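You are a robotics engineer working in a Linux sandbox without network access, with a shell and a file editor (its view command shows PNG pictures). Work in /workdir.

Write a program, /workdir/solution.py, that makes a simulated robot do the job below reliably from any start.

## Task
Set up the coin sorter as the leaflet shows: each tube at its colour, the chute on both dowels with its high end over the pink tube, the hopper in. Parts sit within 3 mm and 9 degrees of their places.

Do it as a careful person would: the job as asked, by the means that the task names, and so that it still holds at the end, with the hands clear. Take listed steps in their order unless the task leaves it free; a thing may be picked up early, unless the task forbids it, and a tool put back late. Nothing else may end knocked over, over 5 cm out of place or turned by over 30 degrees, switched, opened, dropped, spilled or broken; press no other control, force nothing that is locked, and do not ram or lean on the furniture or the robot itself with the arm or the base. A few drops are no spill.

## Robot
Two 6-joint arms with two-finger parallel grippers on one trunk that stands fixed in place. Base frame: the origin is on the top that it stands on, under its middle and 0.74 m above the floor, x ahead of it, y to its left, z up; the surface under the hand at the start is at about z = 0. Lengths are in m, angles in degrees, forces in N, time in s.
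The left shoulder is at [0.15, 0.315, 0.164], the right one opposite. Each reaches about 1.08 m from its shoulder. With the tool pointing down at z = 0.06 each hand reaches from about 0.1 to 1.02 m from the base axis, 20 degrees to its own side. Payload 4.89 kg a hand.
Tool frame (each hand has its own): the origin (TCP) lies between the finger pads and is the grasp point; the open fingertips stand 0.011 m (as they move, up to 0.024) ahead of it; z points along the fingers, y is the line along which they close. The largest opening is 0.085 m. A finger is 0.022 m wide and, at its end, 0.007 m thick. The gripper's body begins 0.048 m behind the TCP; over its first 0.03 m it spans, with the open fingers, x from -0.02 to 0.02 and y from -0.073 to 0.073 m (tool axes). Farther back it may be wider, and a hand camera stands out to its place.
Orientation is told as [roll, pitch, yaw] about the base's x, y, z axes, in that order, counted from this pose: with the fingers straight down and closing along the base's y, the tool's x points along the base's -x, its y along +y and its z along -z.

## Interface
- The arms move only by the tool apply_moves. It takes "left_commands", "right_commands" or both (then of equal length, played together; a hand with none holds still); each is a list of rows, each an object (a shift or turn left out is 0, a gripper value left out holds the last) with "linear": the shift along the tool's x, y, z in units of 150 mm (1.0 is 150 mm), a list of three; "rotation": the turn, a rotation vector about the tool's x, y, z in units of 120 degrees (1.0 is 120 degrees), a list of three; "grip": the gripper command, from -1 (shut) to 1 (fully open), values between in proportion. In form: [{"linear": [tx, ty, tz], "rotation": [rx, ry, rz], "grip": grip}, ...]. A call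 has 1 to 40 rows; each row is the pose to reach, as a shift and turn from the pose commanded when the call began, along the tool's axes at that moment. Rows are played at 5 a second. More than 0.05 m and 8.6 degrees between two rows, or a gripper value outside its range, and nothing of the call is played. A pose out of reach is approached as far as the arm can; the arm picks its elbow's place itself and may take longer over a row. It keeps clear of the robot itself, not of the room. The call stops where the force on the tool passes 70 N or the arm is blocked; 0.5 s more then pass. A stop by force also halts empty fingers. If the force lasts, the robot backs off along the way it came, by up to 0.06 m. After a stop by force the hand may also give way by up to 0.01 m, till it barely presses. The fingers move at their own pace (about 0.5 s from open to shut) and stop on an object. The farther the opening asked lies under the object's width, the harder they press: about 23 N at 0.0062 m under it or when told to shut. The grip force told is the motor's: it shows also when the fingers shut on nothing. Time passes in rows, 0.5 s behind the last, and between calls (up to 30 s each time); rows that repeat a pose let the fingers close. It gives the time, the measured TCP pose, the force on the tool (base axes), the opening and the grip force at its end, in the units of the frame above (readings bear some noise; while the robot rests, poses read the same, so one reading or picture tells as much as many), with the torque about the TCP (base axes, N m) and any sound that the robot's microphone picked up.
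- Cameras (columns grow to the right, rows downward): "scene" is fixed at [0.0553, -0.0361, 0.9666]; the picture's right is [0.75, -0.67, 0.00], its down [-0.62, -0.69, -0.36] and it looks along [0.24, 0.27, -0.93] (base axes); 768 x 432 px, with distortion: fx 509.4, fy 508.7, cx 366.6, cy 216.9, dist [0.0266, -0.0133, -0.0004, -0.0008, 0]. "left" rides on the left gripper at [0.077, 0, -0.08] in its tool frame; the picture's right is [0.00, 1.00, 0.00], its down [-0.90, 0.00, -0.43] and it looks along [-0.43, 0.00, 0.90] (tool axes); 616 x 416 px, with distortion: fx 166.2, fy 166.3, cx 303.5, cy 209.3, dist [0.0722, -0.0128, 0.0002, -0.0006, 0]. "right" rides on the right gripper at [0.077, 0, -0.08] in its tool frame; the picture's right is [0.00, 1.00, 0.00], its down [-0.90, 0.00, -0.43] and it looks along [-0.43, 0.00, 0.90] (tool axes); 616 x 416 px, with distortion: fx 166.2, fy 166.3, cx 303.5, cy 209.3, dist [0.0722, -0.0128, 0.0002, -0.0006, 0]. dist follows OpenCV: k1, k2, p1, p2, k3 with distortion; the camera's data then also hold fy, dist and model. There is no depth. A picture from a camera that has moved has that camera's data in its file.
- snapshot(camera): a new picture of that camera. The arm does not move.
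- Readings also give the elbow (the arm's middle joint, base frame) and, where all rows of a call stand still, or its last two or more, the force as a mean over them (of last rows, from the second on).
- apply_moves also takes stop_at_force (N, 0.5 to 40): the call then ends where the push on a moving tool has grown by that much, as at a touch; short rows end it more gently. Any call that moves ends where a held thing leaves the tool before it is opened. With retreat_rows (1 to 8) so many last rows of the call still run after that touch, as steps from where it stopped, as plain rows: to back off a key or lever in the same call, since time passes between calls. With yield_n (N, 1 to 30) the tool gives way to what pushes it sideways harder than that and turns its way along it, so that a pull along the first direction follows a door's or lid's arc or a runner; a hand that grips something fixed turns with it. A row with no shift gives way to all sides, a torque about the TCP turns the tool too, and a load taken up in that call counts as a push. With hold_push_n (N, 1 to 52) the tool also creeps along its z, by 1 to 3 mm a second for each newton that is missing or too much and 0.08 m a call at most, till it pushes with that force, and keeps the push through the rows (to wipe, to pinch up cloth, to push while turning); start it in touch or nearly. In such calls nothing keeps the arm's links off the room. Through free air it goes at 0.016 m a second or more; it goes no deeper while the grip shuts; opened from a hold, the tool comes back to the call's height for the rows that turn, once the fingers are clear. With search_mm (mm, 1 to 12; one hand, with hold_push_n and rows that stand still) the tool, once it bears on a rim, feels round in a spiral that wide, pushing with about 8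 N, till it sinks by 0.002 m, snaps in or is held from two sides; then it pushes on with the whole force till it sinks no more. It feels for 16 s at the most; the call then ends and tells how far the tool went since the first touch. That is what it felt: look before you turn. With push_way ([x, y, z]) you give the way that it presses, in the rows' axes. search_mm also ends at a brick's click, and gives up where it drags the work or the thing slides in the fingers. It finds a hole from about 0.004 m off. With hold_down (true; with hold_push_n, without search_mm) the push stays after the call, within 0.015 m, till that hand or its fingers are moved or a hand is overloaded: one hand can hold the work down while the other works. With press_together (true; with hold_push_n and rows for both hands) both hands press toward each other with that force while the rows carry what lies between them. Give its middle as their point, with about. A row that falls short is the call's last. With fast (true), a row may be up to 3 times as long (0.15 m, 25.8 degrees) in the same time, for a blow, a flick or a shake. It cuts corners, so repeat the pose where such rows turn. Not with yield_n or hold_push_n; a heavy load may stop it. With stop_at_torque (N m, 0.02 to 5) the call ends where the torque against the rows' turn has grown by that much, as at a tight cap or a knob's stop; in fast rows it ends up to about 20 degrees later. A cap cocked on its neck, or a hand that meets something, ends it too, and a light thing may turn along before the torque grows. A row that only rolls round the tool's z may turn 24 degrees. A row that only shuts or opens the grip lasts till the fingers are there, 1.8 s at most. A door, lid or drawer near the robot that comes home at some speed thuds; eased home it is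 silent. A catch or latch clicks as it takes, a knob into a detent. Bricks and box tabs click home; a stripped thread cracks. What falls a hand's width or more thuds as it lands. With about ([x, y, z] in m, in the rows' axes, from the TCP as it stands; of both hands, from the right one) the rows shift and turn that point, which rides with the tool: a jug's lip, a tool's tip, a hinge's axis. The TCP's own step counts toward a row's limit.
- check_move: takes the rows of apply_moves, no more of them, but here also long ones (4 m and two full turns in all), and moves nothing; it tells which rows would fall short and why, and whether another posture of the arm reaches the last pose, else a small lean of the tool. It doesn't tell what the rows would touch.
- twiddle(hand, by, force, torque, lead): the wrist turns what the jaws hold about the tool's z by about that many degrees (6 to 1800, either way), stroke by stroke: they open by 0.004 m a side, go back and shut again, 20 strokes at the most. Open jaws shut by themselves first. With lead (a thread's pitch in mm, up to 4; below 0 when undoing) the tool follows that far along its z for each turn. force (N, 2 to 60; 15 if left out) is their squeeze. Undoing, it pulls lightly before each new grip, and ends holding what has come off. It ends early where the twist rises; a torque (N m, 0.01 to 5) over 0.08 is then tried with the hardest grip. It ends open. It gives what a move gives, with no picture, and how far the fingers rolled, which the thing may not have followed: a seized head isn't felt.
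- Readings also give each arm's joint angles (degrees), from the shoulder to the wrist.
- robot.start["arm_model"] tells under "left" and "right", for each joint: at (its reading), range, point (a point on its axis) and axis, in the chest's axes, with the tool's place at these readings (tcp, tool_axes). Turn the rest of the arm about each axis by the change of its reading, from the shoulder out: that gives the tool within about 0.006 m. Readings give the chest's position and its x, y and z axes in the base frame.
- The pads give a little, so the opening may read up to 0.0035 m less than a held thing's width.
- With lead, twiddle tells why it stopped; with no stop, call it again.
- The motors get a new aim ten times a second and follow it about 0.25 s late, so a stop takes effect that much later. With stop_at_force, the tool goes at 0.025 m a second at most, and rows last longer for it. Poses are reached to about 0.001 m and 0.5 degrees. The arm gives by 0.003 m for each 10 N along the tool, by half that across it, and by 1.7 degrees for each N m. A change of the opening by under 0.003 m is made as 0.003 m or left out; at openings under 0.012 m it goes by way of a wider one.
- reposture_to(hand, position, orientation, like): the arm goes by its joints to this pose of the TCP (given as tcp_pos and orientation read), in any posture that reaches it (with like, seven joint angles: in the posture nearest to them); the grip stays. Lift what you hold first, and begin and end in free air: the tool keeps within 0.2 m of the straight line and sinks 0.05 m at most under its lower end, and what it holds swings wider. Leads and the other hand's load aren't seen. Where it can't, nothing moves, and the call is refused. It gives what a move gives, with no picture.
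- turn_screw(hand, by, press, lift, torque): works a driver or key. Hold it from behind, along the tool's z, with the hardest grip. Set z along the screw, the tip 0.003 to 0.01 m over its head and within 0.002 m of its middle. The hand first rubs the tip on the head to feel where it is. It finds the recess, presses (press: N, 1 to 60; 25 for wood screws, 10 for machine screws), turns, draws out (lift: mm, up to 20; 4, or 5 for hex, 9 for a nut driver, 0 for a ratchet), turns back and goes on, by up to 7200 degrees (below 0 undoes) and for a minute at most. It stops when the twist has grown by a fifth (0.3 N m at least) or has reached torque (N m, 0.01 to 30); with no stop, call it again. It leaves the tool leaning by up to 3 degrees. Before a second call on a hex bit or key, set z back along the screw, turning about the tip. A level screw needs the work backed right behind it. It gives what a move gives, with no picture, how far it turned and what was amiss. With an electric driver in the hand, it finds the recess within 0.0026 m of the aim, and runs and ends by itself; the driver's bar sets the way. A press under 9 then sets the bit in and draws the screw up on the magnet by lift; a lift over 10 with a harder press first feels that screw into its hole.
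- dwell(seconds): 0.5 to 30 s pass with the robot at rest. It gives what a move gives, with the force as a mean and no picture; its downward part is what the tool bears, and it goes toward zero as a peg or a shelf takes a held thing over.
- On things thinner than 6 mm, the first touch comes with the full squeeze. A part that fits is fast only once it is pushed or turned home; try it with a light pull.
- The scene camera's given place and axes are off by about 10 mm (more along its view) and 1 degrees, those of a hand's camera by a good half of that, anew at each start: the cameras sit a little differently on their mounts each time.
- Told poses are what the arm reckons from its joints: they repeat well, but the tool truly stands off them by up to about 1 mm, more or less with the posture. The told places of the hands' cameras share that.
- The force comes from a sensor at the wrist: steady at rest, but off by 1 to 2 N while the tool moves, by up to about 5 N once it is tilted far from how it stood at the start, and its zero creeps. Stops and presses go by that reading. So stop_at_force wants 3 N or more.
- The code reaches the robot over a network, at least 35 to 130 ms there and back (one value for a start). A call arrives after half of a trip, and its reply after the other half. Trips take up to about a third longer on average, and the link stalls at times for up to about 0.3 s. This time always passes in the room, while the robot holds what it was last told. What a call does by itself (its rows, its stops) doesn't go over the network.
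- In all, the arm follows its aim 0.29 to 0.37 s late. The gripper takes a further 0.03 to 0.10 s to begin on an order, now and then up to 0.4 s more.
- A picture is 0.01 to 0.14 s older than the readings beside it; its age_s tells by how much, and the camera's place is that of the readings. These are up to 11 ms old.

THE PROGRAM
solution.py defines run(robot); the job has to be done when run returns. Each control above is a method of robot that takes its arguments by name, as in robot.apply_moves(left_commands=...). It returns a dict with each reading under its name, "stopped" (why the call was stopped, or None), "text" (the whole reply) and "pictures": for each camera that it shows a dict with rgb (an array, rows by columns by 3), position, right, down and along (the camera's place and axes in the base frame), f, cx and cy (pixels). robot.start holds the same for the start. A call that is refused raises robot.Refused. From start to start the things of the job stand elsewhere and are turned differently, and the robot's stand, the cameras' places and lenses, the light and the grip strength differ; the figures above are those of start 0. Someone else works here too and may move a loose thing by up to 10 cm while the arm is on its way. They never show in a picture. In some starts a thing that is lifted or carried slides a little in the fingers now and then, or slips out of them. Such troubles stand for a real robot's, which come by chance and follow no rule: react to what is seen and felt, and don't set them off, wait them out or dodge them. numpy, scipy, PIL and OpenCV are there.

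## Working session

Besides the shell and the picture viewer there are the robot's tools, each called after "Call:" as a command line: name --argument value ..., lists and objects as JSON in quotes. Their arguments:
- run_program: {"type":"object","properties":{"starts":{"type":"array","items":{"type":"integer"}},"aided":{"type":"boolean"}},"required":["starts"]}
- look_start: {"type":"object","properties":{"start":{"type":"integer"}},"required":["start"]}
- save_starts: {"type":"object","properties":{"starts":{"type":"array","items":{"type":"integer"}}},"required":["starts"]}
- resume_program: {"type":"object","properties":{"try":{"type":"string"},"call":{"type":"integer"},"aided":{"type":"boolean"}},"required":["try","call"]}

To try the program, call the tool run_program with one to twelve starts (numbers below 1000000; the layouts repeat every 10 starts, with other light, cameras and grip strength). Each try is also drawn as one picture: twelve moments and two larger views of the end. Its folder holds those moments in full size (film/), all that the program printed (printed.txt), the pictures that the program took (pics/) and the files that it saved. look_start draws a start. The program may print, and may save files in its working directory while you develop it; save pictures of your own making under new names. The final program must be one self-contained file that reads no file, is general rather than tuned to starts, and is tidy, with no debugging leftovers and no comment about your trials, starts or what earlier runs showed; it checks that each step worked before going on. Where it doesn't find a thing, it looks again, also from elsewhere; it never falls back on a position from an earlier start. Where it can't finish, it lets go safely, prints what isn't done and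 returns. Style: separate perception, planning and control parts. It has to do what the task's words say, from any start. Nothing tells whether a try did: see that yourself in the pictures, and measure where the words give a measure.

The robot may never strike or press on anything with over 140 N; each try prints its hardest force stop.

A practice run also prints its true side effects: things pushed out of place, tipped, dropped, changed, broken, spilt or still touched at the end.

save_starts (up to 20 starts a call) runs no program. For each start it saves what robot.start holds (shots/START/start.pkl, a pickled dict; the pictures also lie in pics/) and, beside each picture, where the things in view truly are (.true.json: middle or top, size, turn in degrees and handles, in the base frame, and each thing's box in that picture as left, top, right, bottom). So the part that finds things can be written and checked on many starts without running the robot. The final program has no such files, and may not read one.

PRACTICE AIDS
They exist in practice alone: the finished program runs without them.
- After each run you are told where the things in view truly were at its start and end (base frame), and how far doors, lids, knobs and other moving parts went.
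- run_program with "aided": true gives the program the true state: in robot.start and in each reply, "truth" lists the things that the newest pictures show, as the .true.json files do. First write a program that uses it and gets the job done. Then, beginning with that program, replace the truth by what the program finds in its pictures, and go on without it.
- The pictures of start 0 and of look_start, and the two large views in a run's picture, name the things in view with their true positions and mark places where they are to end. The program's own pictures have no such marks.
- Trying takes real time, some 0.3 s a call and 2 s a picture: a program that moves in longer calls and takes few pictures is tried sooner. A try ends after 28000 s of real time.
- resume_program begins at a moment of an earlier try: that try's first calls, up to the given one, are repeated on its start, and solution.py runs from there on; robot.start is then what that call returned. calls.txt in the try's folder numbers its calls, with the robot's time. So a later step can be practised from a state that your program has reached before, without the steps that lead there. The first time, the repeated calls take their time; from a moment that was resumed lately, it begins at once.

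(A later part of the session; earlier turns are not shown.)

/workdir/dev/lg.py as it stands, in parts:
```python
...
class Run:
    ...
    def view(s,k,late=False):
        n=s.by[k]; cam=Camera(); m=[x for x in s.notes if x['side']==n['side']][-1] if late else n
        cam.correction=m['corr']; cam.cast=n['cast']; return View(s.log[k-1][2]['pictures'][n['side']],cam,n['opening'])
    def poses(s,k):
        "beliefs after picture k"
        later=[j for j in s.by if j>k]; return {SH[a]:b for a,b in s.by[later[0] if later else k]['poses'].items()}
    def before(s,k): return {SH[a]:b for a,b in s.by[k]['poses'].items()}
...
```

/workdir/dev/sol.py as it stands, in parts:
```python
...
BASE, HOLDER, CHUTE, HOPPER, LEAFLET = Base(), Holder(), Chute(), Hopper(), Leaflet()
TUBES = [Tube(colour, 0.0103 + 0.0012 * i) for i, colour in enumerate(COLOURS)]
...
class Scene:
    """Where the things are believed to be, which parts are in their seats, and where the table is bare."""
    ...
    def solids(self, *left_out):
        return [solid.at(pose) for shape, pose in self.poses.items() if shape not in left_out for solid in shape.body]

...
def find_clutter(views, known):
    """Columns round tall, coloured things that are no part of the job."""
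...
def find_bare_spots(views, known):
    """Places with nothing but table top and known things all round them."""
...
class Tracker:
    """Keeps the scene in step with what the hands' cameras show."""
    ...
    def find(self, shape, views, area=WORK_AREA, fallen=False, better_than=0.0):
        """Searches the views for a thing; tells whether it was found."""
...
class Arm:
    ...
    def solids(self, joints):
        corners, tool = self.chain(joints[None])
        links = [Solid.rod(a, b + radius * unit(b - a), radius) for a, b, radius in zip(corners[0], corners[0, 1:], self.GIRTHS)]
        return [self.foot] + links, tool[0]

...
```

```bash
cd /workdir; cat src/e_control.py; cat src/f_job.py
```

```text
# ======================================================================================
# Control
# ======================================================================================

class Trouble(Exception):
    """A step did not work out; the job looks again and goes on from what it sees."""


class Missing(Trouble):
    """A thing has to be looked for; it was last known near `place`."""

    def __init__(self, shape, message, place):
        super().__init__(message)
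        self.shape, self.place = shape, place


class Hand:
    """Moves one gripper and keeps track of its commanded pose, its readings and its load."""

    ROW_SHIFT, ROW_TURN, ROWS_PER_CALL = 0.15, 120.0, 22
    SQUEEZE = 0.009

    def __init__(self, robot, arm):
        self.robot, self.arm, self.side = robot, arm, arm.side
        picture = robot.start["pictures"][self.side]
        self.offset = place_of(told_pose(picture) @ invert(CAMERA_MOUNT)) - robot.start[f"{self.side}_tcp_pos"]
        self.camera = Camera()
        self.load = None
        self.read(robot.start)
        self.aim = self.pose

    def read(self, reply):
        angles = reply[f"{self.side}_orientation"]
        rotation = Rotation.from_euler("xyz", angles, degrees=True).as_matrix()
        self.pose = frame(rotation, reply[f"{self.side}_tcp_pos"] + self.offset) @ TOOL_DOWN
        self.opening = reply[f"{self.side}_gripper_width"]
        self.force = np.array(reply[f"{self.side}_contact_force"])

    def rows(self, poses):
        steps = step_of(invert(self.aim) @ np.asarray(poses))
        for before, step in zip(steps, steps[1:]):
            if length(step[3:] - before[3:]) > 180:
                step[3:] -= 360 * unit(step[3:])
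        return [{"linear": (step[:3] / self.ROW_SHIFT).tolist(), "rotation": (step[3:] / self.ROW_TURN).tolist()}
                for step in steps]

    def send(self, rows, **options):
        """Plays rows; tells whether they were stopped."""
        try:
            reply = self.robot.apply_moves(**{f"{self.side}_commands": rows}, **options)
        except self.robot.Refused as refusal:
            raise Trouble(f"the robot refused a move ({refusal})") from refusal
        self.read(reply)
        stopped = reply["stopped"] or ""
        if "measured one" in stopped:
            self.aim = self.pose
        if self.load and ("left the tool" in stopped or self.is_empty(self.load.width)):
            part, self.load = self.load.shape, None
            raise Missing(part, f"the {part.name} slipped out of the fingers", place_of(self.pose))
        return stopped

    def is_empty(self, width):
        return self.opening < width - self.SQUEEZE + 0.002

    def can_follow(self, *legs):
        picks = [np.unique(np.linspace(0, len(leg) - 1, 40 // len(legs)).round().astype(int)) for leg in legs]
        sparse = np.concatenate([leg[chosen] for leg, chosen in zip(legs, picks)])
        try:
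            return "fall short" not in self.robot.check_move(**{f"{self.side}_commands": self.rows(sparse)})["text"]
        except self.robot.Refused:
            return False

    def follow(self, poses):
        """Moves through free air and comes to rest at the last pose."""
        for part in np.array_split(poses, -(-len(poses) // self.ROWS_PER_CALL)):
            stopped = self.send(self.rows(np.concatenate([part, part[-1:], part[-1:]])))
            distance, angle = gap(part[-1], self.pose)
            if stopped or distance > 0.012 or angle > 4:
                self.aim = self.pose
                raise Trouble(f"the {self.side} hand did not get where it was sent")
            trust = 1.0 if distance > 0.0012 or angle > 0.6 else 0.6
            self.aim = part[-1] @ motion(trust * step_of(invert(part[-1]) @ self.pose))

    def go(self, pose, pitch=0.02):
        self.follow(straight(self.aim, pose, pitch, 5))

    def feel(self, pose, force, pitch=0.0015):
        """Moves toward the pose till it touches something; tells whether it did."""
        start = self.aim
        poses = straight(start, pose, max(pitch, gap(start, pose)[0] / 36))
        stopped = self.send(self.rows(np.concatenate([poses, poses[-1:]])), stop_at_force=force)
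        if "measured one" not in stopped:
            way = place_of(pose) - place_of(start)
            share = np.clip(dot(place_of(self.pose) - place_of(start), way) / dot(way, way), 0, 1) if stopped else 1
            self.aim = start @ motion(share * step_of(invert(start) @ pose))
        return bool(stopped)

    def search(self, radius, force):
        """Feels round for the hole under the load while pressing down."""
        self.send(self.rows([self.aim] * 3), hold_push_n=force, search_mm=1000 * radius,
                  push_way=(-self.aim[2, :3]).tolist())
        self.aim = self.pose

    def set_opening(self, opening):
        self.send([{"grip": float(2 * opening / FULL_OPENING - 1)}])

    def grip(self, load, pose):
        """Closes on a part that was seen at a pose; the fingers bring it to their middle."""
        self.set_opening(load.width - self.SQUEEZE)
        self.send([{}])
        if self.is_empty(load.width) or self.opening > load.width + 0.003:
            self.set_opening(opening_for(load.width))
            raise Missing(load.shape, f"the fingers did not close on the {load.shape.name}", place_of(self.pose))
        offset = step_of(invert(self.pose) @ pose @ invert(load.pose))
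        self.load = load._replace(pose=motion(offset * (1, 0, 1, 0, 1, 0)) @ load.pose)

    def release(self):
        width, self.load = self.load.width, None
        self.set_opening(opening_for(width))

    def rest(self, seconds):
        self.read(self.robot.dwell(seconds=seconds))

    def look(self, others=()):
        """A view from the hand's camera; `others` are solids that may hide things in it."""
        picture = self.robot.snapshot(camera=self.side)["pictures"][self.side]
        tool = told_pose(picture) @ invert(CAMERA_MOUNT)
        self.offset = self.offset + 0.2 * (place_of(tool) - place_of(self.pose))
        self.pose = tool
        return View(picture, self.camera, self.opening, others)


class Rig:
    """Moves the working hand about the scene while the other one is parked."""

    def __init__(self, robot, scene):
        chest, model = np.array(robot.start["chest position"]), robot.start["arm_model"]
        arms = [Arm(side, chest + model[side]["point"][0]) for side in ("left", "right")]
        self.hand, self.idle = (Hand(robot, arm) for arm in arms)
        self.scene, self.planner = scene, Planner(scene, arms)

    @property
    def arms(self):
        return self.hand.arm, self.idle.arm

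    def way_to(self, goal, *onward):
        """A free way to the pose which the robot can follow, and the onward legs after it; or None."""
        hand, floor = self.hand, 0.0 if BASE in self.scene.poses else SURVEY_HEIGHT
        ways = self.planner.routes(hand.arm, hand.aim, goal, hand.opening, hand.load, floor)
        return next((way for way in islice(ways, 4) if hand.can_follow(way, *onward)), None)

    def reach(self, goals):
        """Goes to the first of the poses that it can; tells whether there was one."""
        for goal in goals:
            way = self.way_to(goal)
            if way is not None:
                self.hand.follow(way)
                return True
        return False

    def travel(self, goal):
        if not self.reach([goal]):
            raise Trouble(f"the {self.hand.side} hand has no free way")

    def park(self):
        self.travel(self.hand.arm.chain(self.hand.arm.parked[None])[1][0])

    def change_hands(self):
        self.park()
        self.hand, self.idle = self.idle, self.hand

    def look(self):
        arm = self.hand.arm
        joints = arm.solve(self.hand.pose[None])[0]
        own = [arm.foot] if np.isnan(joints).any() else arm.solids(joints)[0][:4]
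        return self.hand.look(own + MAST + self.idle.arm.solids(self.idle.arm.parked)[0])

    def tour(self, stops):
        """A view from each stop that can be reached; a stop is a list of poses to choose from."""
        return [self.look() for goals in stops if self.reach(goals)]


# ======================================================================================
# The job
# ======================================================================================

class Scout:
    """Moves a hand's camera about to find the things and to check on them."""

    def __init__(self, rig, tracker):
        self.rig, self.tracker, self.scene = rig, tracker, tracker.scene

    def find_base(self):
        """Looks over the table from a safe height, with one hand and then with the other."""
        for _ in range(3):
            self.rig.change_hands()
            across = (-0.03, 0.13, 0.29) if self.rig.hand.side == "right" else (0.65, 0.45, 0.2)
            views = self.rig.tour([viewpoint((x, y), SURVEY_HEIGHT, 0) for x in (0.24, 0.3)] for y in across)
            if views and self.tracker.find(BASE, views):
                self.tracker.find(LEAFLET, views)
                return views
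        raise Trouble("the base is not to be seen")

    def calibrate(self):
        """Learns how the working hand's camera sits; gives the views that this took."""
        for _ in range(3):
            views = self.rig.tour(calibration_poses(self.scene.poses[BASE]))
            if len(views) >= 2 and self.tracker.calibrate(views):
                return views
            views = self.rig.tour([viewpoints(self.scene.middle(BASE), (0.24, SURVEY_HEIGHT))])
            if views:
                self.tracker.confirm(BASE, views)
        raise Trouble(f"the {self.rig.hand.side} camera gives no steady view of the base")

    def use(self, arm):
        """Makes this arm the working one, with its camera ready."""
        if arm is not self.rig.hand.arm:
            self.rig.change_hands()
        if self.rig.hand.camera.cast is None:
            self.rig.tour([viewpoints(self.scene.middle(BASE), (SURVEY_HEIGHT,))])
        if not self.rig.hand.camera.is_calibrated:
            self.calibrate()

    def survey(self):
        views = self.find_base()
        views += self.calibrate()
        x, y, _ = self.scene.middle(BASE)
        views += self.rig.tour(viewpoints((x - back, y + aside), (0.2, SURVEY_HEIGHT))
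                               for back, aside in ((0.05, 0.24), (0.2, 0.12), (0.2, -0.05), (0.12, -0.24)))
        for shape in (LEAFLET, HOLDER, CHUTE, HOPPER, *TUBES[::-1]):
            self.tracker.find(shape, views)
        self.scene.clutter = find_clutter(views, self.scene.solids())
        self.scene.spots = find_bare_spots(views, self.scene.solids())
        for part in set(SEATS) - set(self.scene.poses):
            self.scene.lose(part, (x - 0.15, y))

    def hunt(self, shape):
        """Looks for a thing from more and more places, the nearest first, with either hand."""
        near = self.scene.lost[shape]
        places = grid(np.arange(0.1, 0.6, 0.17), np.arange(-0.3, 0.9, 0.17), 0)[:, :2]
        places = [near] + sorted(places, key=lambda place: length(place - near))
        for batch in (places[:5], places[5:]):
            for arm in self.rig.arms:
                self.use(arm)
                self.rig.hand.set_opening(FULL_OPENING)
                views = []
                for place in batch:
                    if self.rig.reach(viewpoints(place, aside=0.04)):
                        views = views[-1:] + [self.rig.look()]
                        self.tracker.watch(views[-1])
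                        if self.tracker.find(shape, views, fallen=True) and self.inspect(shape):
                            return
        raise Missing(shape, f"the {shape.name} is not to be seen", near)

    def inspect(self, shape):
        """Makes out from close by how a thing that was found rests; tells whether it is really there."""
        place = self.scene.middle(shape)
        views = self.rig.tour(side_views(self.scene.poses[BASE]) if shape is BASE else glances(place))
        for view in views:
            self.tracker.watch(view, shape)
        if views and not self.tracker.find(shape, views, around(place, 0.05), fallen=True):
            self.scene.lose(shape, place)
        elif views and shape in SEATS and length(place_of(self.scene.poses[shape] - self.scene.seat(shape))) < 0.02:
            if self.tracker.confirm(SEATS[shape].bearer, views) and self.tracker.sits(shape, views):
                self.scene.settle(shape)
        return shape not in self.scene.lost

    def review(self, parts):
        """Checks from the side and from above that parts still sit right."""
        self.rig.hand.set_opening(FULL_OPENING)
        stops = side_views(self.scene.poses[BASE])
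        if HOPPER in parts:
            stops += [viewpoints(self.scene.middle(HOPPER), (0.27, 0.32), aside=0.06)]
        views = self.rig.tour(stops)
        if not views or not self.tracker.confirm(BASE, views):
            raise Missing(BASE, "the base is not where it was", self.scene.middle(BASE))
        for part in parts:
            if not self.tracker.sits(part, views):
                raise Missing(part, f"the {part.name} does not sit right", self.scene.middle(part))

    def check_load(self):
        hand = self.rig.hand
        view = self.rig.look()
        if hand.load:
            hand.load = self.tracker.held(hand.load, view)
        return view

    def observe(self, shape):
        """Looks at a thing from where the hand is; gives the motion from where it was believed to be."""
        before, view, load = self.scene.poses[shape], self.check_load(), self.rig.hand.load
        if not self.tracker.confirm(shape, [view]):
            missing = BASE if shape in self.scene.seated else shape
            raise Missing(missing, f"the {shape.name} is not where it was", self.scene.middle(missing))
        self.tracker.watch(view, shape, load and load.shape)
        return shape.movement(before, self.scene.poses[shape])


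class Job:
    """Takes each part to its seat in the leaflet's order, and mends what goes wrong on the way."""

    ROUNDS_PER_PART = 9

    def __init__(self, robot):
        self.scene = Scene()
        self.tracker = Tracker(self.scene)
        self.rig = Rig(robot, self.scene)
        self.planner, self.scout = self.rig.planner, Scout(self.rig, self.tracker)
        self.is_surveyed = self.is_checked = False

    @property
    def hand(self):
        return self.rig.hand

    def tool_for(self, pose, height=0.0):
        """The tool pose that has the held part at a height over a pose."""
        return raised(pose @ invert(self.hand.load.pose), height)

    def approach(self, part):
        """Brings a hand over the part for the best transfer that the robot can follow through."""
        for transfer in islice(self.planner.moves(part, self.rig.arms), 14):
            _, arm, load, pick, place, _ = transfer
            over_pick, over_place = raised(pick, HOVER), raised(place, HOVER)
            carrying = next(self.planner.routes(arm, over_pick, over_place, load.width, load), None)
            if carrying is None:
                continue
            self.scout.use(arm)
            self.hand.set_opening(opening_for(load.width))
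            way = self.rig.way_to(over_pick, np.array([pick, over_pick]), np.concatenate([carrying, [place]]))
            if way is not None:
                self.hand.follow(way)
                return transfer
        raise Missing(part, f"no hand can bring the {part.name} to its place", self.scene.middle(part))

    def pick(self, part):
        """Takes the part up; gives the transfer that its grasp was chosen for."""
        for _ in range(4):
            transfer = self.approach(part)
            pick = self.scout.observe(part) @ transfer.pick
            distance, angle = gap(pick, transfer.pick)
            if distance < 0.006 and angle < 8 and self.planner.can_descend(self.hand.arm, transfer.load, pick):
                break
        else:
            raise Missing(part, f"the {part.name} does not stay where it is", self.scene.middle(part))
        self.hand.go(raised(pick, HOVER - 0.01))
        if self.hand.feel(pick, 5, 0.004):
            raise Missing(part, f"the fingers met something on their way to the {part.name}", place_of(pick))
        pick = self.scout.observe(part) @ pick
        distance, angle = gap(pick, self.hand.pose)
        if distance > 0.007 or angle > 10:
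            raise Trouble(f"the {part.name} is not between the fingers")
        if distance > 0.0012:
            self.hand.go(pick)
        self.hand.grip(transfer.load, pick @ transfer.load.pose)
        self.hand.go(raised(self.hand.aim, HOVER), 0.01)
        self.scout.check_load()
        return transfer

    def let_go(self):
        self.scene.put(self.hand.load.shape, self.hand.pose @ self.hand.load.pose)
        self.hand.release()
        self.hand.go(raised(self.hand.aim, HOVER), 0.012)

    def set_down(self, pose):
        """Stands or lays the held part on the table."""
        part = self.hand.load.shape
        self.rig.travel(self.tool_for(pose, HOVER))
        self.scout.check_load()
        self.hand.go(self.tool_for(pose, 0.012), 0.012)
        self.hand.feel(self.tool_for(pose, -0.008), 3.5, 0.001)
        self.let_go()
        self.scene.put(part, pose)
        self.scout.observe(part)

    def insert(self, pose):
        """Lines the held part up with its seat by sight and lowers it in by touch."""
        part = self.hand.load.shape
        bearer, _, depth, aside = SEATS[part]
        on_bearer = invert(self.scene.poses[bearer]) @ pose

        def tool_at(height, side=0.0):
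            return self.tool_for(self.scene.poses[bearer] @ shift(y=side) @ on_bearer, height)

        def is_down():
            print(f"   height left {1000 * (self.hand.pose[2, 3] - tool_at(0)[2, 3]):.1f}")
            return self.hand.pose[2, 3] < tool_at(0.0035)[2, 3]

        def line_up():
            for _ in range(3):
                stands = sorted((tool_at(HOVER, side) for side in both(aside)), key=lambda tool: tool[0, 3])
                if not self.rig.reach(stands):
                    raise Trouble(f"there is no way to bring the {part.name} over its seat")
                if gap(self.scout.observe(bearer) @ self.hand.pose, self.hand.pose)[0] < 0.008:
                    break
            self.rig.travel(tool_at(HOVER))
            self.hand.go(tool_at(depth + 0.008), 0.012)
            self.scout.check_load() if aside else self.scout.observe(bearer)
            self.hand.go(tool_at(depth + 0.004))

        def lower():
            for force in (4, 8):
                self.hand.feel(tool_at(-0.005), force)
                if is_down():
                    return True
            self.hand.search(0.004, 8)
            return is_down()

        for _ in range(3):
            line_up()
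            if lower():
                break
            self.hand.go(raised(self.hand.aim, HOVER - depth), 0.008)
            self.scout.check_load()
        else:
            raise Trouble(f"the {part.name} does not go in")
        self.let_go()
        self.scene.settle(part)
        if not self.tracker.sits(part, [self.rig.look()]):
            self.scout.review([part])

    def put_away(self):
        """Frees the hand of its load: on bare table, or else gently on whatever is under it."""
        for pose in islice(self.planner.resting_places(self.hand.arm, self.hand.load, self.hand.pose), 10):
            if self.rig.way_to(self.tool_for(pose, HOVER), self.tool_for(pose)[None]) is not None:
                return self.set_down(pose)
        part = self.hand.load.shape
        for _ in range(4):
            if self.hand.feel(raised(self.hand.aim, -0.07), 3.5):
                break
        self.let_go()
        self.scene.lose(part, place_of(self.hand.pose))

    def back_off(self):
        """After trouble: lets things come to rest, draws the hand up and empties it."""
        self.hand.rest(1.5)
        if self.hand.pose[2, 3] < 0.25:
            self.hand.go(raised(self.hand.aim, 0.04), 0.01)
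        if self.hand.load:
            self.put_away()

    def work_on(self, part):
        """One round of work toward seating the part; with no part left, the last check."""
        if not self.is_surveyed:
            self.scout.survey()
            self.is_surveyed = True
        for shape in sorted(self.scene.lost, key=lambda shape: shape is not BASE):
            if shape in (BASE, part) or not self.rounds[shape]:
                self.scout.hunt(shape)
        if part is None:
            self.scout.review([CHUTE, HOPPER])
            self.is_checked = True
        elif part not in self.scene.seated:
            if part is CHUTE and not self.rounds[part]:
                self.scout.review(TUBES)
            transfer = self.pick(part)
            (self.insert if transfer.to_seat else self.set_down)(transfer.place @ transfer.load.pose)

    def unfinished(self):
        return [part for part in SEATS if part not in self.scene.seated]

    def assemble(self):
        self.rounds, troubled = Counter(), False
        while not self.is_checked:
            part = next(iter(self.unfinished()), None)
            if self.rounds[part] >= self.ROUNDS_PER_PART:
                return
            print(part and part.name)
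            try:
                if troubled:
                    self.back_off()
                troubled = False
                self.work_on(part)
            except Trouble as trouble:
                print(f"Trouble: {trouble}.")
                troubled = True
                if isinstance(trouble, Missing):
                    self.scene.lose(trouble.shape, trouble.place)
            self.rounds[part] += 1

    def finish(self):
        """Leaves the hands empty and clear, and tells how far the job got."""
        for action in ([] if self.is_checked else [self.back_off]) + [self.rig.park]:
            try:
                action()
            except Trouble as trouble:
                print(f"Trouble: {trouble}.")
        if self.is_checked:
            print("The coin sorter is set up.")
        else:
            print("Not done: " + (", ".join(part.name for part in self.unfinished()) or "the last check") + ".")


def run(robot):
    job = Job(robot)
    job.assemble()
    job.finish()
```

```bash
cd /workdir; cat dev/lg.py dev/debug.py dev/recorder.py dev/build.py dev/mk dev/drop.py dev/tr.py dev/seg; ls runs | tail -40; df -h . | tail -1
```

```text
from sol import *
import pickle,glob,sys
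from viz import *
exec(open('/workdir/dev/truthlib.py').read())
SH={s.name:s for s in [BASE,HOLDER,CHUTE,HOPPER,LEAFLET]+TUBES}
class Run:
    def __init__(s,name):
        s.dir=sorted(glob.glob('/workdir/runs/%s*'%name))[0]; s.start,s.log,s.notes=pickle.load(open(s.dir+'/log.pkl','rb')); s.by={n['i']+1:n for n in s.notes}
    def view(s,k,late=False):
        n=s.by[k]; cam=Camera(); m=[x for x in s.notes if x['side']==n['side']][-1] if late else n
        cam.correction=m['corr']; cam.cast=n['cast']; return View(s.log[k-1][2]['pictures'][n['side']],cam,n['opening'])
    def poses(s,k):
        "beliefs after picture k"
        later=[j for j in s.by if j>k]; return {SH[a]:b for a,b in s.by[later[0] if later else k]['poses'].items()}
    def before(s,k): return {SH[a]:b for a,b in s.by[k]['poses'].items()}
    def raw(s,k): return {_NAMES[t['name']]:t for t in s.log[k-1][2].get('truth',()) if t['name'] in _NAMES}
    def truth(s,k): return true_poses(s.log[k-1][2].get('truth',()))
    def pic(s,k): return label(np.ascontiguousarray(s.log[k-1][2]['pictures'][s.by[k]['side']]['rgb']).copy(),str(k))
if __name__=='__main__':
    r=Run(sys.argv[1]); mont([r.pic(int(k)) for k in sys.argv[2:]],3 if len(sys.argv)>6 else 2)
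_T = {}; _RAW = {}
def _err(shape, pose):
    t = _RAW.get(shape)
    if t is None: return 'no truth'
    e = (carry(pose, shape.middle) - t['centre']) * 1000
    s = 'err %.1f %.1f %.1f' % tuple(e)
    if not shape.is_round: s += ' yaw %.2f' % wrap(bearing(pose[:, 0]) - t['yaw'])
    if t.get("tilt") or tilt_of(pose) > 1: s += " tilt %.1f/%s" % (tilt_of(pose), t.get("tilt")) + (" at %s" % t["centre"] if t.get("tilt", 0) > 10 else "")
    return s
_last = [None]
_sight = sight
def _wrap():
    import time
    f0, c0, h0, k0, s0, l0 = Tracker.find, Tracker.confirm, Tracker.held, Tracker.calibrate, search, Hand.look
    def look(self, *a, **k):
        v = l0(self, *a, **k); r = self.robot.log[-1][2]
        for t in r.get('truth', ()):
            if t['name'] in _NAMES: _RAW[_NAMES[t['name']]] = t
        _notes.append(dict(i=len(self.robot.log) - 1, side=self.side, opening=self.opening, load=self.load and (self.load.shape.name, self.load.pose),
                           corr=self.camera.correction, cast=self.camera.cast, poses={s.name: p for s, p in _job[0].scene.poses.items()}, state=_state()))
        v.n = len(self.robot.log); return v
    def search_(*a, **k):
        _last[0] = s0(*a, **k); return _last[0]
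    def desc(shape, s): return 'none' if s is None else 'c%.2f s%.2f m%.2f %s' % (s.colour, s.support, merit(s), _err(shape, s.pose))
    def find(self, shape, views, *a, **k):
        t = time.time(); r = f0(self, shape, views, *a, **k)
        print('   [%d] find' % views[-1].n, shape.name, len(views), r, desc(shape, _last[0]), '%.1fs' % (time.time() - t)); return r
    def confirm(self, shape, views, *a, **k):
        r = c0(self, shape, views, *a, **k); p = self.scene.poses[shape]
        s = _sight(shape, p, views, self.others(shape), STANDING / 100)
        print('   [%d] confirm' % views[-1].n, shape.name, r, desc(shape, s)); return r
    def held(self, load, view, *a, **k):
        r = h0(self, load, view, *a, **k); s = _sight(load.shape, view.tool @ r.pose, [view], (), STANDING / 100)
        print('   [%d] held' % view.n, load.shape.name, desc(load.shape, s), 'slid', (step_of(r.pose @ invert(load.pose)) * [1e3, 1e3, 1e3, 1, 1, 1]).round(1)[[0, 2, 4]]); return r
    def calibrate(self, views):
        r = k0(self, views); p = self.scene.poses[BASE]
        print('   [%d] calibrate' % views[-1].n, r, (step_of(views[0].camera.correction) * [1e3, 1e3, 1e3, 1, 1, 1]).round(1), _err(BASE, p),
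              np.round([fit(BASE, p, [v], STANDING / 100, self.others(BASE))[1] for v in views], 2)); return r
    Tracker.find, Tracker.confirm, Tracker.held, Tracker.calibrate, Hand.look = find, confirm, held, calibrate, look
    globals()['search'] = search_
    r0 = Tracker.sits
    def sits(self, part, views):
        r = r0(self, part, views)
        print('   [%d] sits' % views[-1].n, part.name, r, desc(part, _sight(part, self.scene.seat(part), views, self.others(part), STANDING)))
        return r
    Tracker.sits = sits
    j0, a0 = Job.__init__, Job.approach
    def init(self, robot): _job.append(self); j0(self, robot)
    def approach(self, part, *a, **k):
        t = time.time(); x = a0(self, part, *a, **k)
        print('   approach', part.name, x.arm.side, 'cost %.1f tilt %.0f/%.0f' % (x.cost, 180 - tilt_of(x.pick), 180 - tilt_of(x.place)), 'seat' if x.to_seat else 'RELAY', '%.0fs' % (time.time() - t)); return x
    Job.__init__, Job.approach = init, approach
_notes = []; _job = []
_wrap()

_SH = {s.name: s for s in _NAMES.values()}
def _state():
    j = _job[0]; sc = j.scene
    return dict(seated=[s.name for s in sc.seated], lost={s.name: p for s, p in sc.lost.items()}, clutter=[c.corners for c in sc.clutter], spots=sc.spots, active=j.hand.side,
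                hands={h.side: dict(aim=h.aim, pose=h.pose, offset=h.offset, opening=h.opening, cam=dict(vars(h.camera)), load=h.load and (h.load.shape.name,) + tuple(h.load[1:])) for h in (j.rig.hand, j.rig.idle)})
_run0 = run
def _resumed(job): job.assemble(); job.finish()
def run(robot):
    if robot.start.get('time_s', 1) == 0: return _run0(robot)
    import pickle, glob
    name, call = open('/workdir/dev/resume.txt').read().split()
    start, log, notes = pickle.load(open(glob.glob('/workdir/runs/%s*/log.pkl' % name)[0], 'rb'))
    n = [n for n in notes if n['i'] + 1 == int(call)][0]; st = n['state']
    robot.start = start; job = Job(robot); sc = job.scene
    sc.poses = {_SH[k]: p for k, p in n['poses'].items()}; sc.seated = {_SH[k] for k in st['seated']}; sc.lost = {_SH[k]: st['lost'][k] for k in st['lost']}; job.is_surveyed = True
    sc.clutter = [Solid(c) for c in st['clutter']]; sc.spots = st['spots']
    if job.hand.side != st['active']: job.rig.hand, job.rig.idle = job.rig.idle, job.rig.hand
    for h in (job.rig.hand, job.rig.idle):
        d = st['hands'][h.side]; h.aim, h.pose, h.offset, h.opening = d['aim'], d['pose'], d['offset'], d['opening']; vars(h.camera).update(d['cam'])
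        h.load = d['load'] and Load(_SH[d['load'][0]], *d['load'][1:])
    robot.log.extend([('skipped', {}, {})] * int(call))
    _resumed(job)
import pickle as _pickle, time as _time, traceback as _tb
class _Recorder:
    def __init__(s, robot):
        s.robot = robot; s.start = robot.start; s.Refused = robot.Refused; s.log = []; s.n = 0; s.truth = {}
    def __getattr__(s, name):
        def call(**kw):
            try: r = getattr(s.robot, name)(**kw)
            except s.Refused as e:
                s.log.append((name, kw, ('refused', str(e)))); print('   REFUSED', name, str(e)[:200]); raise
            s.log.append((name, kw, r))
            if name == 'apply_moves':
                side = 'left' if 'left_commands' in kw else 'right'
                heard = [l for l in r['text'].split('\n') if 'heard' in l or 'short' in l]
                opts = {k: v for k, v in kw.items() if 'commands' not in k and k != 'push_way'}
                if opts or r['stopped'] or heard:
                    print('   [%d] t%.0f' % (len(s.log), r['time_s']), side, opts, r[side + '_tcp_pos'], 'F', r[side + '_contact_force'], 'w', r[side + '_gripper_width'], (r['stopped'] or '')[:60], [h[:120] for h in heard])
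            if name == 'check_move' and 'fall short' in r['text']: print('   [%d] check:' % len(s.log), r['text'][:160].replace('\n', ' '))
            return r
        return call
_run = run; _SHOWN = globals().get("_SHOWN", 3)
def run(robot):
    rec = _Recorder(robot); t = _time.time(); c = _time.process_time()
    import contextlib, io
    out = io.StringIO()
    try:
        with contextlib.redirect_stdout(out): _run(rec)
    except BaseException: out.write(_tb.format_exc()); print(_tb.format_exc()[-600:])
    finally:
        open('trace.txt', 'w').write(out.getvalue())
        print('\n'.join([l[:150] for l in out.getvalue().split('\n') if l and not l.startswith((' ', 'route'))][-_SHOWN:]))
        _pickle.dump((rec.start, rec.log, globals().get('_notes')), open('log.pkl', 'wb'))
        print('calls', len(rec.log), 'pics', sum(l[0] == 'snapshot' for l in rec.log), 'real %.0f cpu %.0f' % (_time.time() - t, _time.process_time() - c))
"""build.py [final | dev [extra files]]: concatenates src/ into solution.py"""
import sys, glob, os
os.chdir('/workdir')
text = ''.join(open(f).read() for f in sorted(glob.glob('src/?_*.py')))
open('dev/sol.py', 'w').write(text)
mode = sys.argv[1] if len(sys.argv) > 1 else 'lib'
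if mode == 'dev':
    for f in sys.argv[2:] + ['dev/recorder.py']:
        text += '\n\n' + open(f).read()
if mode != 'lib':
    open('solution.py', 'w').write(text)
print(mode, text.count('\n'), 'lines')
#!/bin/sh
cd /workdir && python dev/build.py dev dev/truthlib.py dev/debug.py "$@" && python -c "import ast;ast.parse(open('solution.py').read())"
# practice: opens the fingers somewhere along a carry, once for each listed part
_DROP = globals().get('_DROP', ['purple tube', 'blue tube', 'green tube', 'yellow tube', 'pink tube'])
def _wrap2():
    import time
    f0 = Hand.follow; rnd = np.random.default_rng(int(time.time() * 1000) % 2 ** 31)
    def follow(self, poses):
        if self.load and self.load.shape.name in _DROP and len(poses) > 6 and (len(poses) > 8 or rnd.random() < 0.3):
            part = self.load.shape; _DROP.remove(part.name); k = int(rnd.integers(2, min(len(poses), 38))); rows = self.rows(poses[:k + 1])
            rows[-2]['grip'] = float(2 * (self.load.width + 0.004) / FULL_OPENING - 1); self.load = None
            if 'measured one' not in self.send(rows): self.aim = self.pose
            print('DROPPED', part.name, k, len(poses), place_of(self.pose).round(3))
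            raise Missing(part, 'dropped', place_of(self.pose))
        f0(self, poses)
    Hand.follow = follow
_wrap2()
import sys,glob,re
for n in sys.argv[1:]:
  for d in sorted(glob.glob('/workdir/runs/%s*'%n)):
    try: L=open(d+'/trace.txt').read().split('\n')
    except Exception: print(d,'no trace',open(d+'/printed.txt').read()[-400:]); continue
    k=0; out=[]
    for l in L:
        m=re.match(r'\s+\[(\d+)\]',l)
        if m: k=m.group(1)
        if l.startswith(('Trouble','Not done','The coin','Traceback','DROP')) or 'RELAY' in l: out.append('[%s]%s'%(k,l.replace('Trouble: the','').replace('   approach','').replace(' slipped out of the fingers.',' SLIP')[:62]))
    print(d.split('/')[-1],' '.join(out[:16]),'...' if len(out)>16 else '')
#!/bin/sh
awk -v a=$2 -v b=$3 '{ if (match($0,/^ +\[[0-9]+\]/)) {s=substr($0,RSTART,RLENGTH); gsub(/[^0-9]/,"",s); k=s+0}; if (k>=a && k<=b) print substr($0,1,175)}' /workdir/runs/$1*/trace.txt
002_start1
003_start0
004_start0
005_start0
006_start0
007_start0
008_start4
008_start6
009_start4
009_start6
010_start10
010_start11
010_start12
010_start13
010_start15
010_start16
010_start17
010_start18
010_start19
010_start24
011_start0
012_start1
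013_start1
013_start2
014_start3
014_start5
015_start3
016_start3
017_start7
017_start8
018_start20
018_start21
018_start22
018_start23
018_start25
018_start26
018_start27
018_start28
018_start29
018_start34
/dev/vda        252G  4.2G   77G   6% /
```

```bash
cd /workdir; python dev/build.py; cat dev/viz.py dev/truthlib.py dev/t12.py dev/t14.py dev/mp.py; ls runs/018_start22 runs/018_start20; cat runs/018_start22/printed.txt | tail; tail -5 runs/018_start22/calls.txt
```

```text
lib 1752 lines
from sol import *
from mont import mont
def overlay(view,items,size=300,others=(),pad=12,gain=1.0):
    """crop round the first item with outlines drawn"""
    pts=[]
    for k,(shape,pose) in enumerate(items):
        p=shape.facing(pose,view.eye); eye=carry(invert(p),view.eye); e=shape.outline(eye); P=carry(p,e.points); uv,seen=view.locate(P)
        seen&=~hidden(shape.walls,eye,e.points+0.002*unit(eye-e.points),-0.0002)&~hidden(others,view.eye,P+0.004*unit(view.eye-P),0.0005); pts.append(uv[seen])
    if len(pts[0])==0: lo,hi=np.array([0,0]),np.array([616,416])
    else: lo,hi=pts[0].min(0)-pad,pts[0].max(0)+pad
    c=(lo+hi)/2; Z=size/(hi-lo).max(); M=np.array([[Z,0,size/2-Z*c[0]],[0,Z,size/2-Z*c[1]]])
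    im=np.clip(gain*cv2.warpAffine(view.image,M,(size,size),flags=cv2.INTER_CUBIC),0,255).astype(np.uint8)
    for k,u in enumerate(pts):
        for q in u@M[:,:2].T+M[:,2]: cv2.circle(im,(int(round(q[0])),int(round(q[1]))),1,[(255,0,0),(0,255,0),(0,255,255)][k%3],-1)
    return im
def label(im,t): cv2.putText(im,t,(3,14),0,0.45,(255,255,0)); return im
_NAMES = {'sorter base': BASE, 'coin chute': CHUTE, 'bottle-top hopper': HOPPER, 'tube holder': HOLDER, 'coin sorter leaflet': LEAFLET}
_NAMES.update({t.colour + ' coin tube': t for t in TUBES})
def true_poses(things):
    out = {}
    for t in things:
        s = _NAMES.get(t['name'])
        if s is not None and not t.get('tilt'):
            out[s] = shift(t['centre'][0], t['centre'][1], round(t['centre'][2] - s.middle[2], 3)) @ turn(UP, t['yaw'])
    return out
from lg import *
ims=[]
for name,ks in (('018_start20',(222,225,229,232)),('018_start25',(240,246,257,267)),('018_start34',(252,257,265,268))):
    r=Run(name)
    for k in ks:
        k=min(r.by,key=lambda j:abs(j-k)); t=r.raw(k).get(HOPPER)
        if not t: continue
        v=r.view(k,True); p=shift(*t['centre'])@shift(z=-0.0275)
        ims.append(label(overlay(v,[(HOPPER,p)],400,pad=8),'%d t%d'%(k,t['tilt'])))
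mont(ims,4)
from lg import *
data=pickle.load(open('hop.pkl','rb'))
def view_of(d):
    cam=Camera(); cam.correction=d['corr']; cam.cast=d['cast']; return View(d['pic'],cam,d['opening'])
if __name__=='__main__':
  rs=np.arange(0.008,0.034,0.0002); zs=np.arange(-0.004,0.060,0.0002)
  acc=np.zeros((2,2,len(zs),len(rs))); n=0
  for d in data:
    if d['t']['tilt']>0 or d['d']>0.21: continue
    v=view_of(d); p=shift(*d['t']['centre'])@shift(z=-0.0275)
    if abs(p[2,3])<0.002: p[2,3]=0
    p=HOPPER.facing(p,v.eye); eye=carry(invert(p),v.eye)
    if eye[0]<0.04: continue
    n+=1; L=np.log(v.image+10)
    for s,angs in enumerate((np.arange(-60,61,10),np.arange(120,241,10))):
        for a in angs:
            R,Z=np.meshgrid(rs,zs); P=np.stack([R*np.cos(np.radians(a)),R*np.sin(np.radians(a)),Z],-1)
            uv,ok=v.locate(carry(p,P.reshape(-1,3)).reshape(P.shape)); I=sample(L,uv,cv2.INTER_CUBIC)
            g=np.gradient(I,axis=1)*ok[...,None]
            acc[s,0]+=g.mean(-1); acc[s,1]+=length(g)
  print(n); ims=[]
  for s in range(2):
    for c in range(2):
        a=acc[s,c]; a=(128+127*a/np.abs(a).max() if c==0 else 255*(a-a.min())/(a.max()-a.min())).astype(np.uint8)[::-1]
        im=cv2.cvtColor(cv2.resize(a,None,fx=2.5,fy=2.5),cv2.COLOR_GRAY2RGB)
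        for x in range(10,34,5): cv2.putText(im,str(x),(int((x-8)*12.5)-8,795),0,0.4,(255,0,0)); im[:,int((x-8)*12.5),0][::6]=255
        for z in range(0,60,5): cv2.putText(im,str(z),(0,int((60-z)*12.5)+4),0,0.4,(255,0,0)); im[int((60-z)*12.5),::6,0]=255
        ims.append(im)
  mont(ims,4)
from lg import *
def px(p): p=np.asarray(p); return np.stack([(1.05-p[...,1])*400,(0.75-p[...,0])*400],-1).round().astype(np.int32)
def draw(scene,extra=(),title=''):
    im=np.full((360,660,3),255,np.uint8)
    def poly(pts,c,t=1): cv2.polylines(im,[cv2.convexHull(px(pts))],True,c,t)
    for s in scene.spots: cv2.circle(im,tuple(px(s).tolist()),2,(0,180,0),-1)
    for s in scene.clutter: poly(s.corners,(255,0,0))
    for s in scene.solids(): poly(s.corners,(0,0,0))
    for s in MAST: poly(s.corners,(120,120,120))
    for y in (-.42,.42): poly(ring(0.075,0,12,0.06,y),(120,120,120))
    for pts,c in extra: poly(pts,c,2)
    cv2.putText(im,title,(3,14),0,0.5,(0,0,255)); return im
def scene_of(r,k):
    sc=Scene(); sc.poses=r.before(k); st=r.by[k]['state']; sc.clutter=[Solid(c) for c in st['clutter']]; sc.spots=st['spots']; sc.seated={SH[a] for a in st['seated']}; return sc
if __name__=='__main__':
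    ims=[]
    for n in sys.argv[1:]:
        r=Run(n); k=[k for k in sorted(r.by) if len(r.by[k].get('state',{}).get('spots',()))][0]
        ims.append(draw(scene_of(r,k),title=n))
    mont(ims,2)
runs/018_start20:
calls.txt
film
film.png
log.pkl
pics
printed.txt
solution.py
trace.txt

runs/018_start22:
calls.txt
film
film.png
pics
printed.txt
solution.py
43 84.3 s apply_moves
44 84.4 s snapshot
45 84.6 s check_move
46 87.7 s apply_moves
47 87.8 s snapshot
```

View /workdir/start0/pics/000_scene.png

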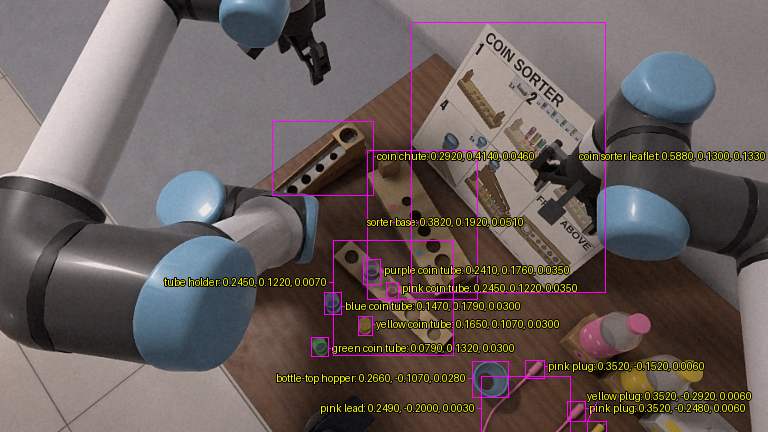

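```bash
cd /workdir/dev; cat > mem.py <<'E'
from lg import *
import resource,time
def rss(): return resource.getrusage(resource.RUSAGE_SELF).ru_maxrss/1024
r=Run(sys.argv[1]); print('log',rss())
ks=[k for k in sorted(r.by) if k<=47]
views=[r.view(k,True) for k in ks]; r.log=None
print(len(views),rss())
sc=Scene(); tr=Tracker(sc); sc.poses[BASE]=r.before(ks[-1])[BASE]
for v in views: v.tones; v.robot_depth
print('tones',rss())
for s in (LEAFLET, HOLDER, CHUTE, HOPPER, *TUBES[::-1]):
    t=time.time(); f=tr.find(s,views); print(s.name,f,'%.1f'%(time.time()-t),rss())
find_clutter(views,sc.solids()); print('clutter',rss())
find_bare_spots(views,sc.solids()); print('spots',rss())
E
python mem.py 018_start20; cat ../runs/018_start22/printed.txt; free -m
```

```text
log 284.1484375
13 328.58984375
tones 328.58984375
leaflet True 2.4 440.87890625
holder True 2.8 442.43359375
chute True 13.1 539.09375
hopper True 1.7 539.09375
purple tube True 1.5 539.09375
blue tube True 1.5 539.09375
green tube True 1.5 539.09375
yellow tube True 1.5 539.09375
pink tube True 1.5 539.09375
clutter 539.09375
spots 539.09375
               total        used        free      shared  buff/cache   available
Mem:            3984         347        2853          13        1011        3637
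Swap:              0           0           0
```

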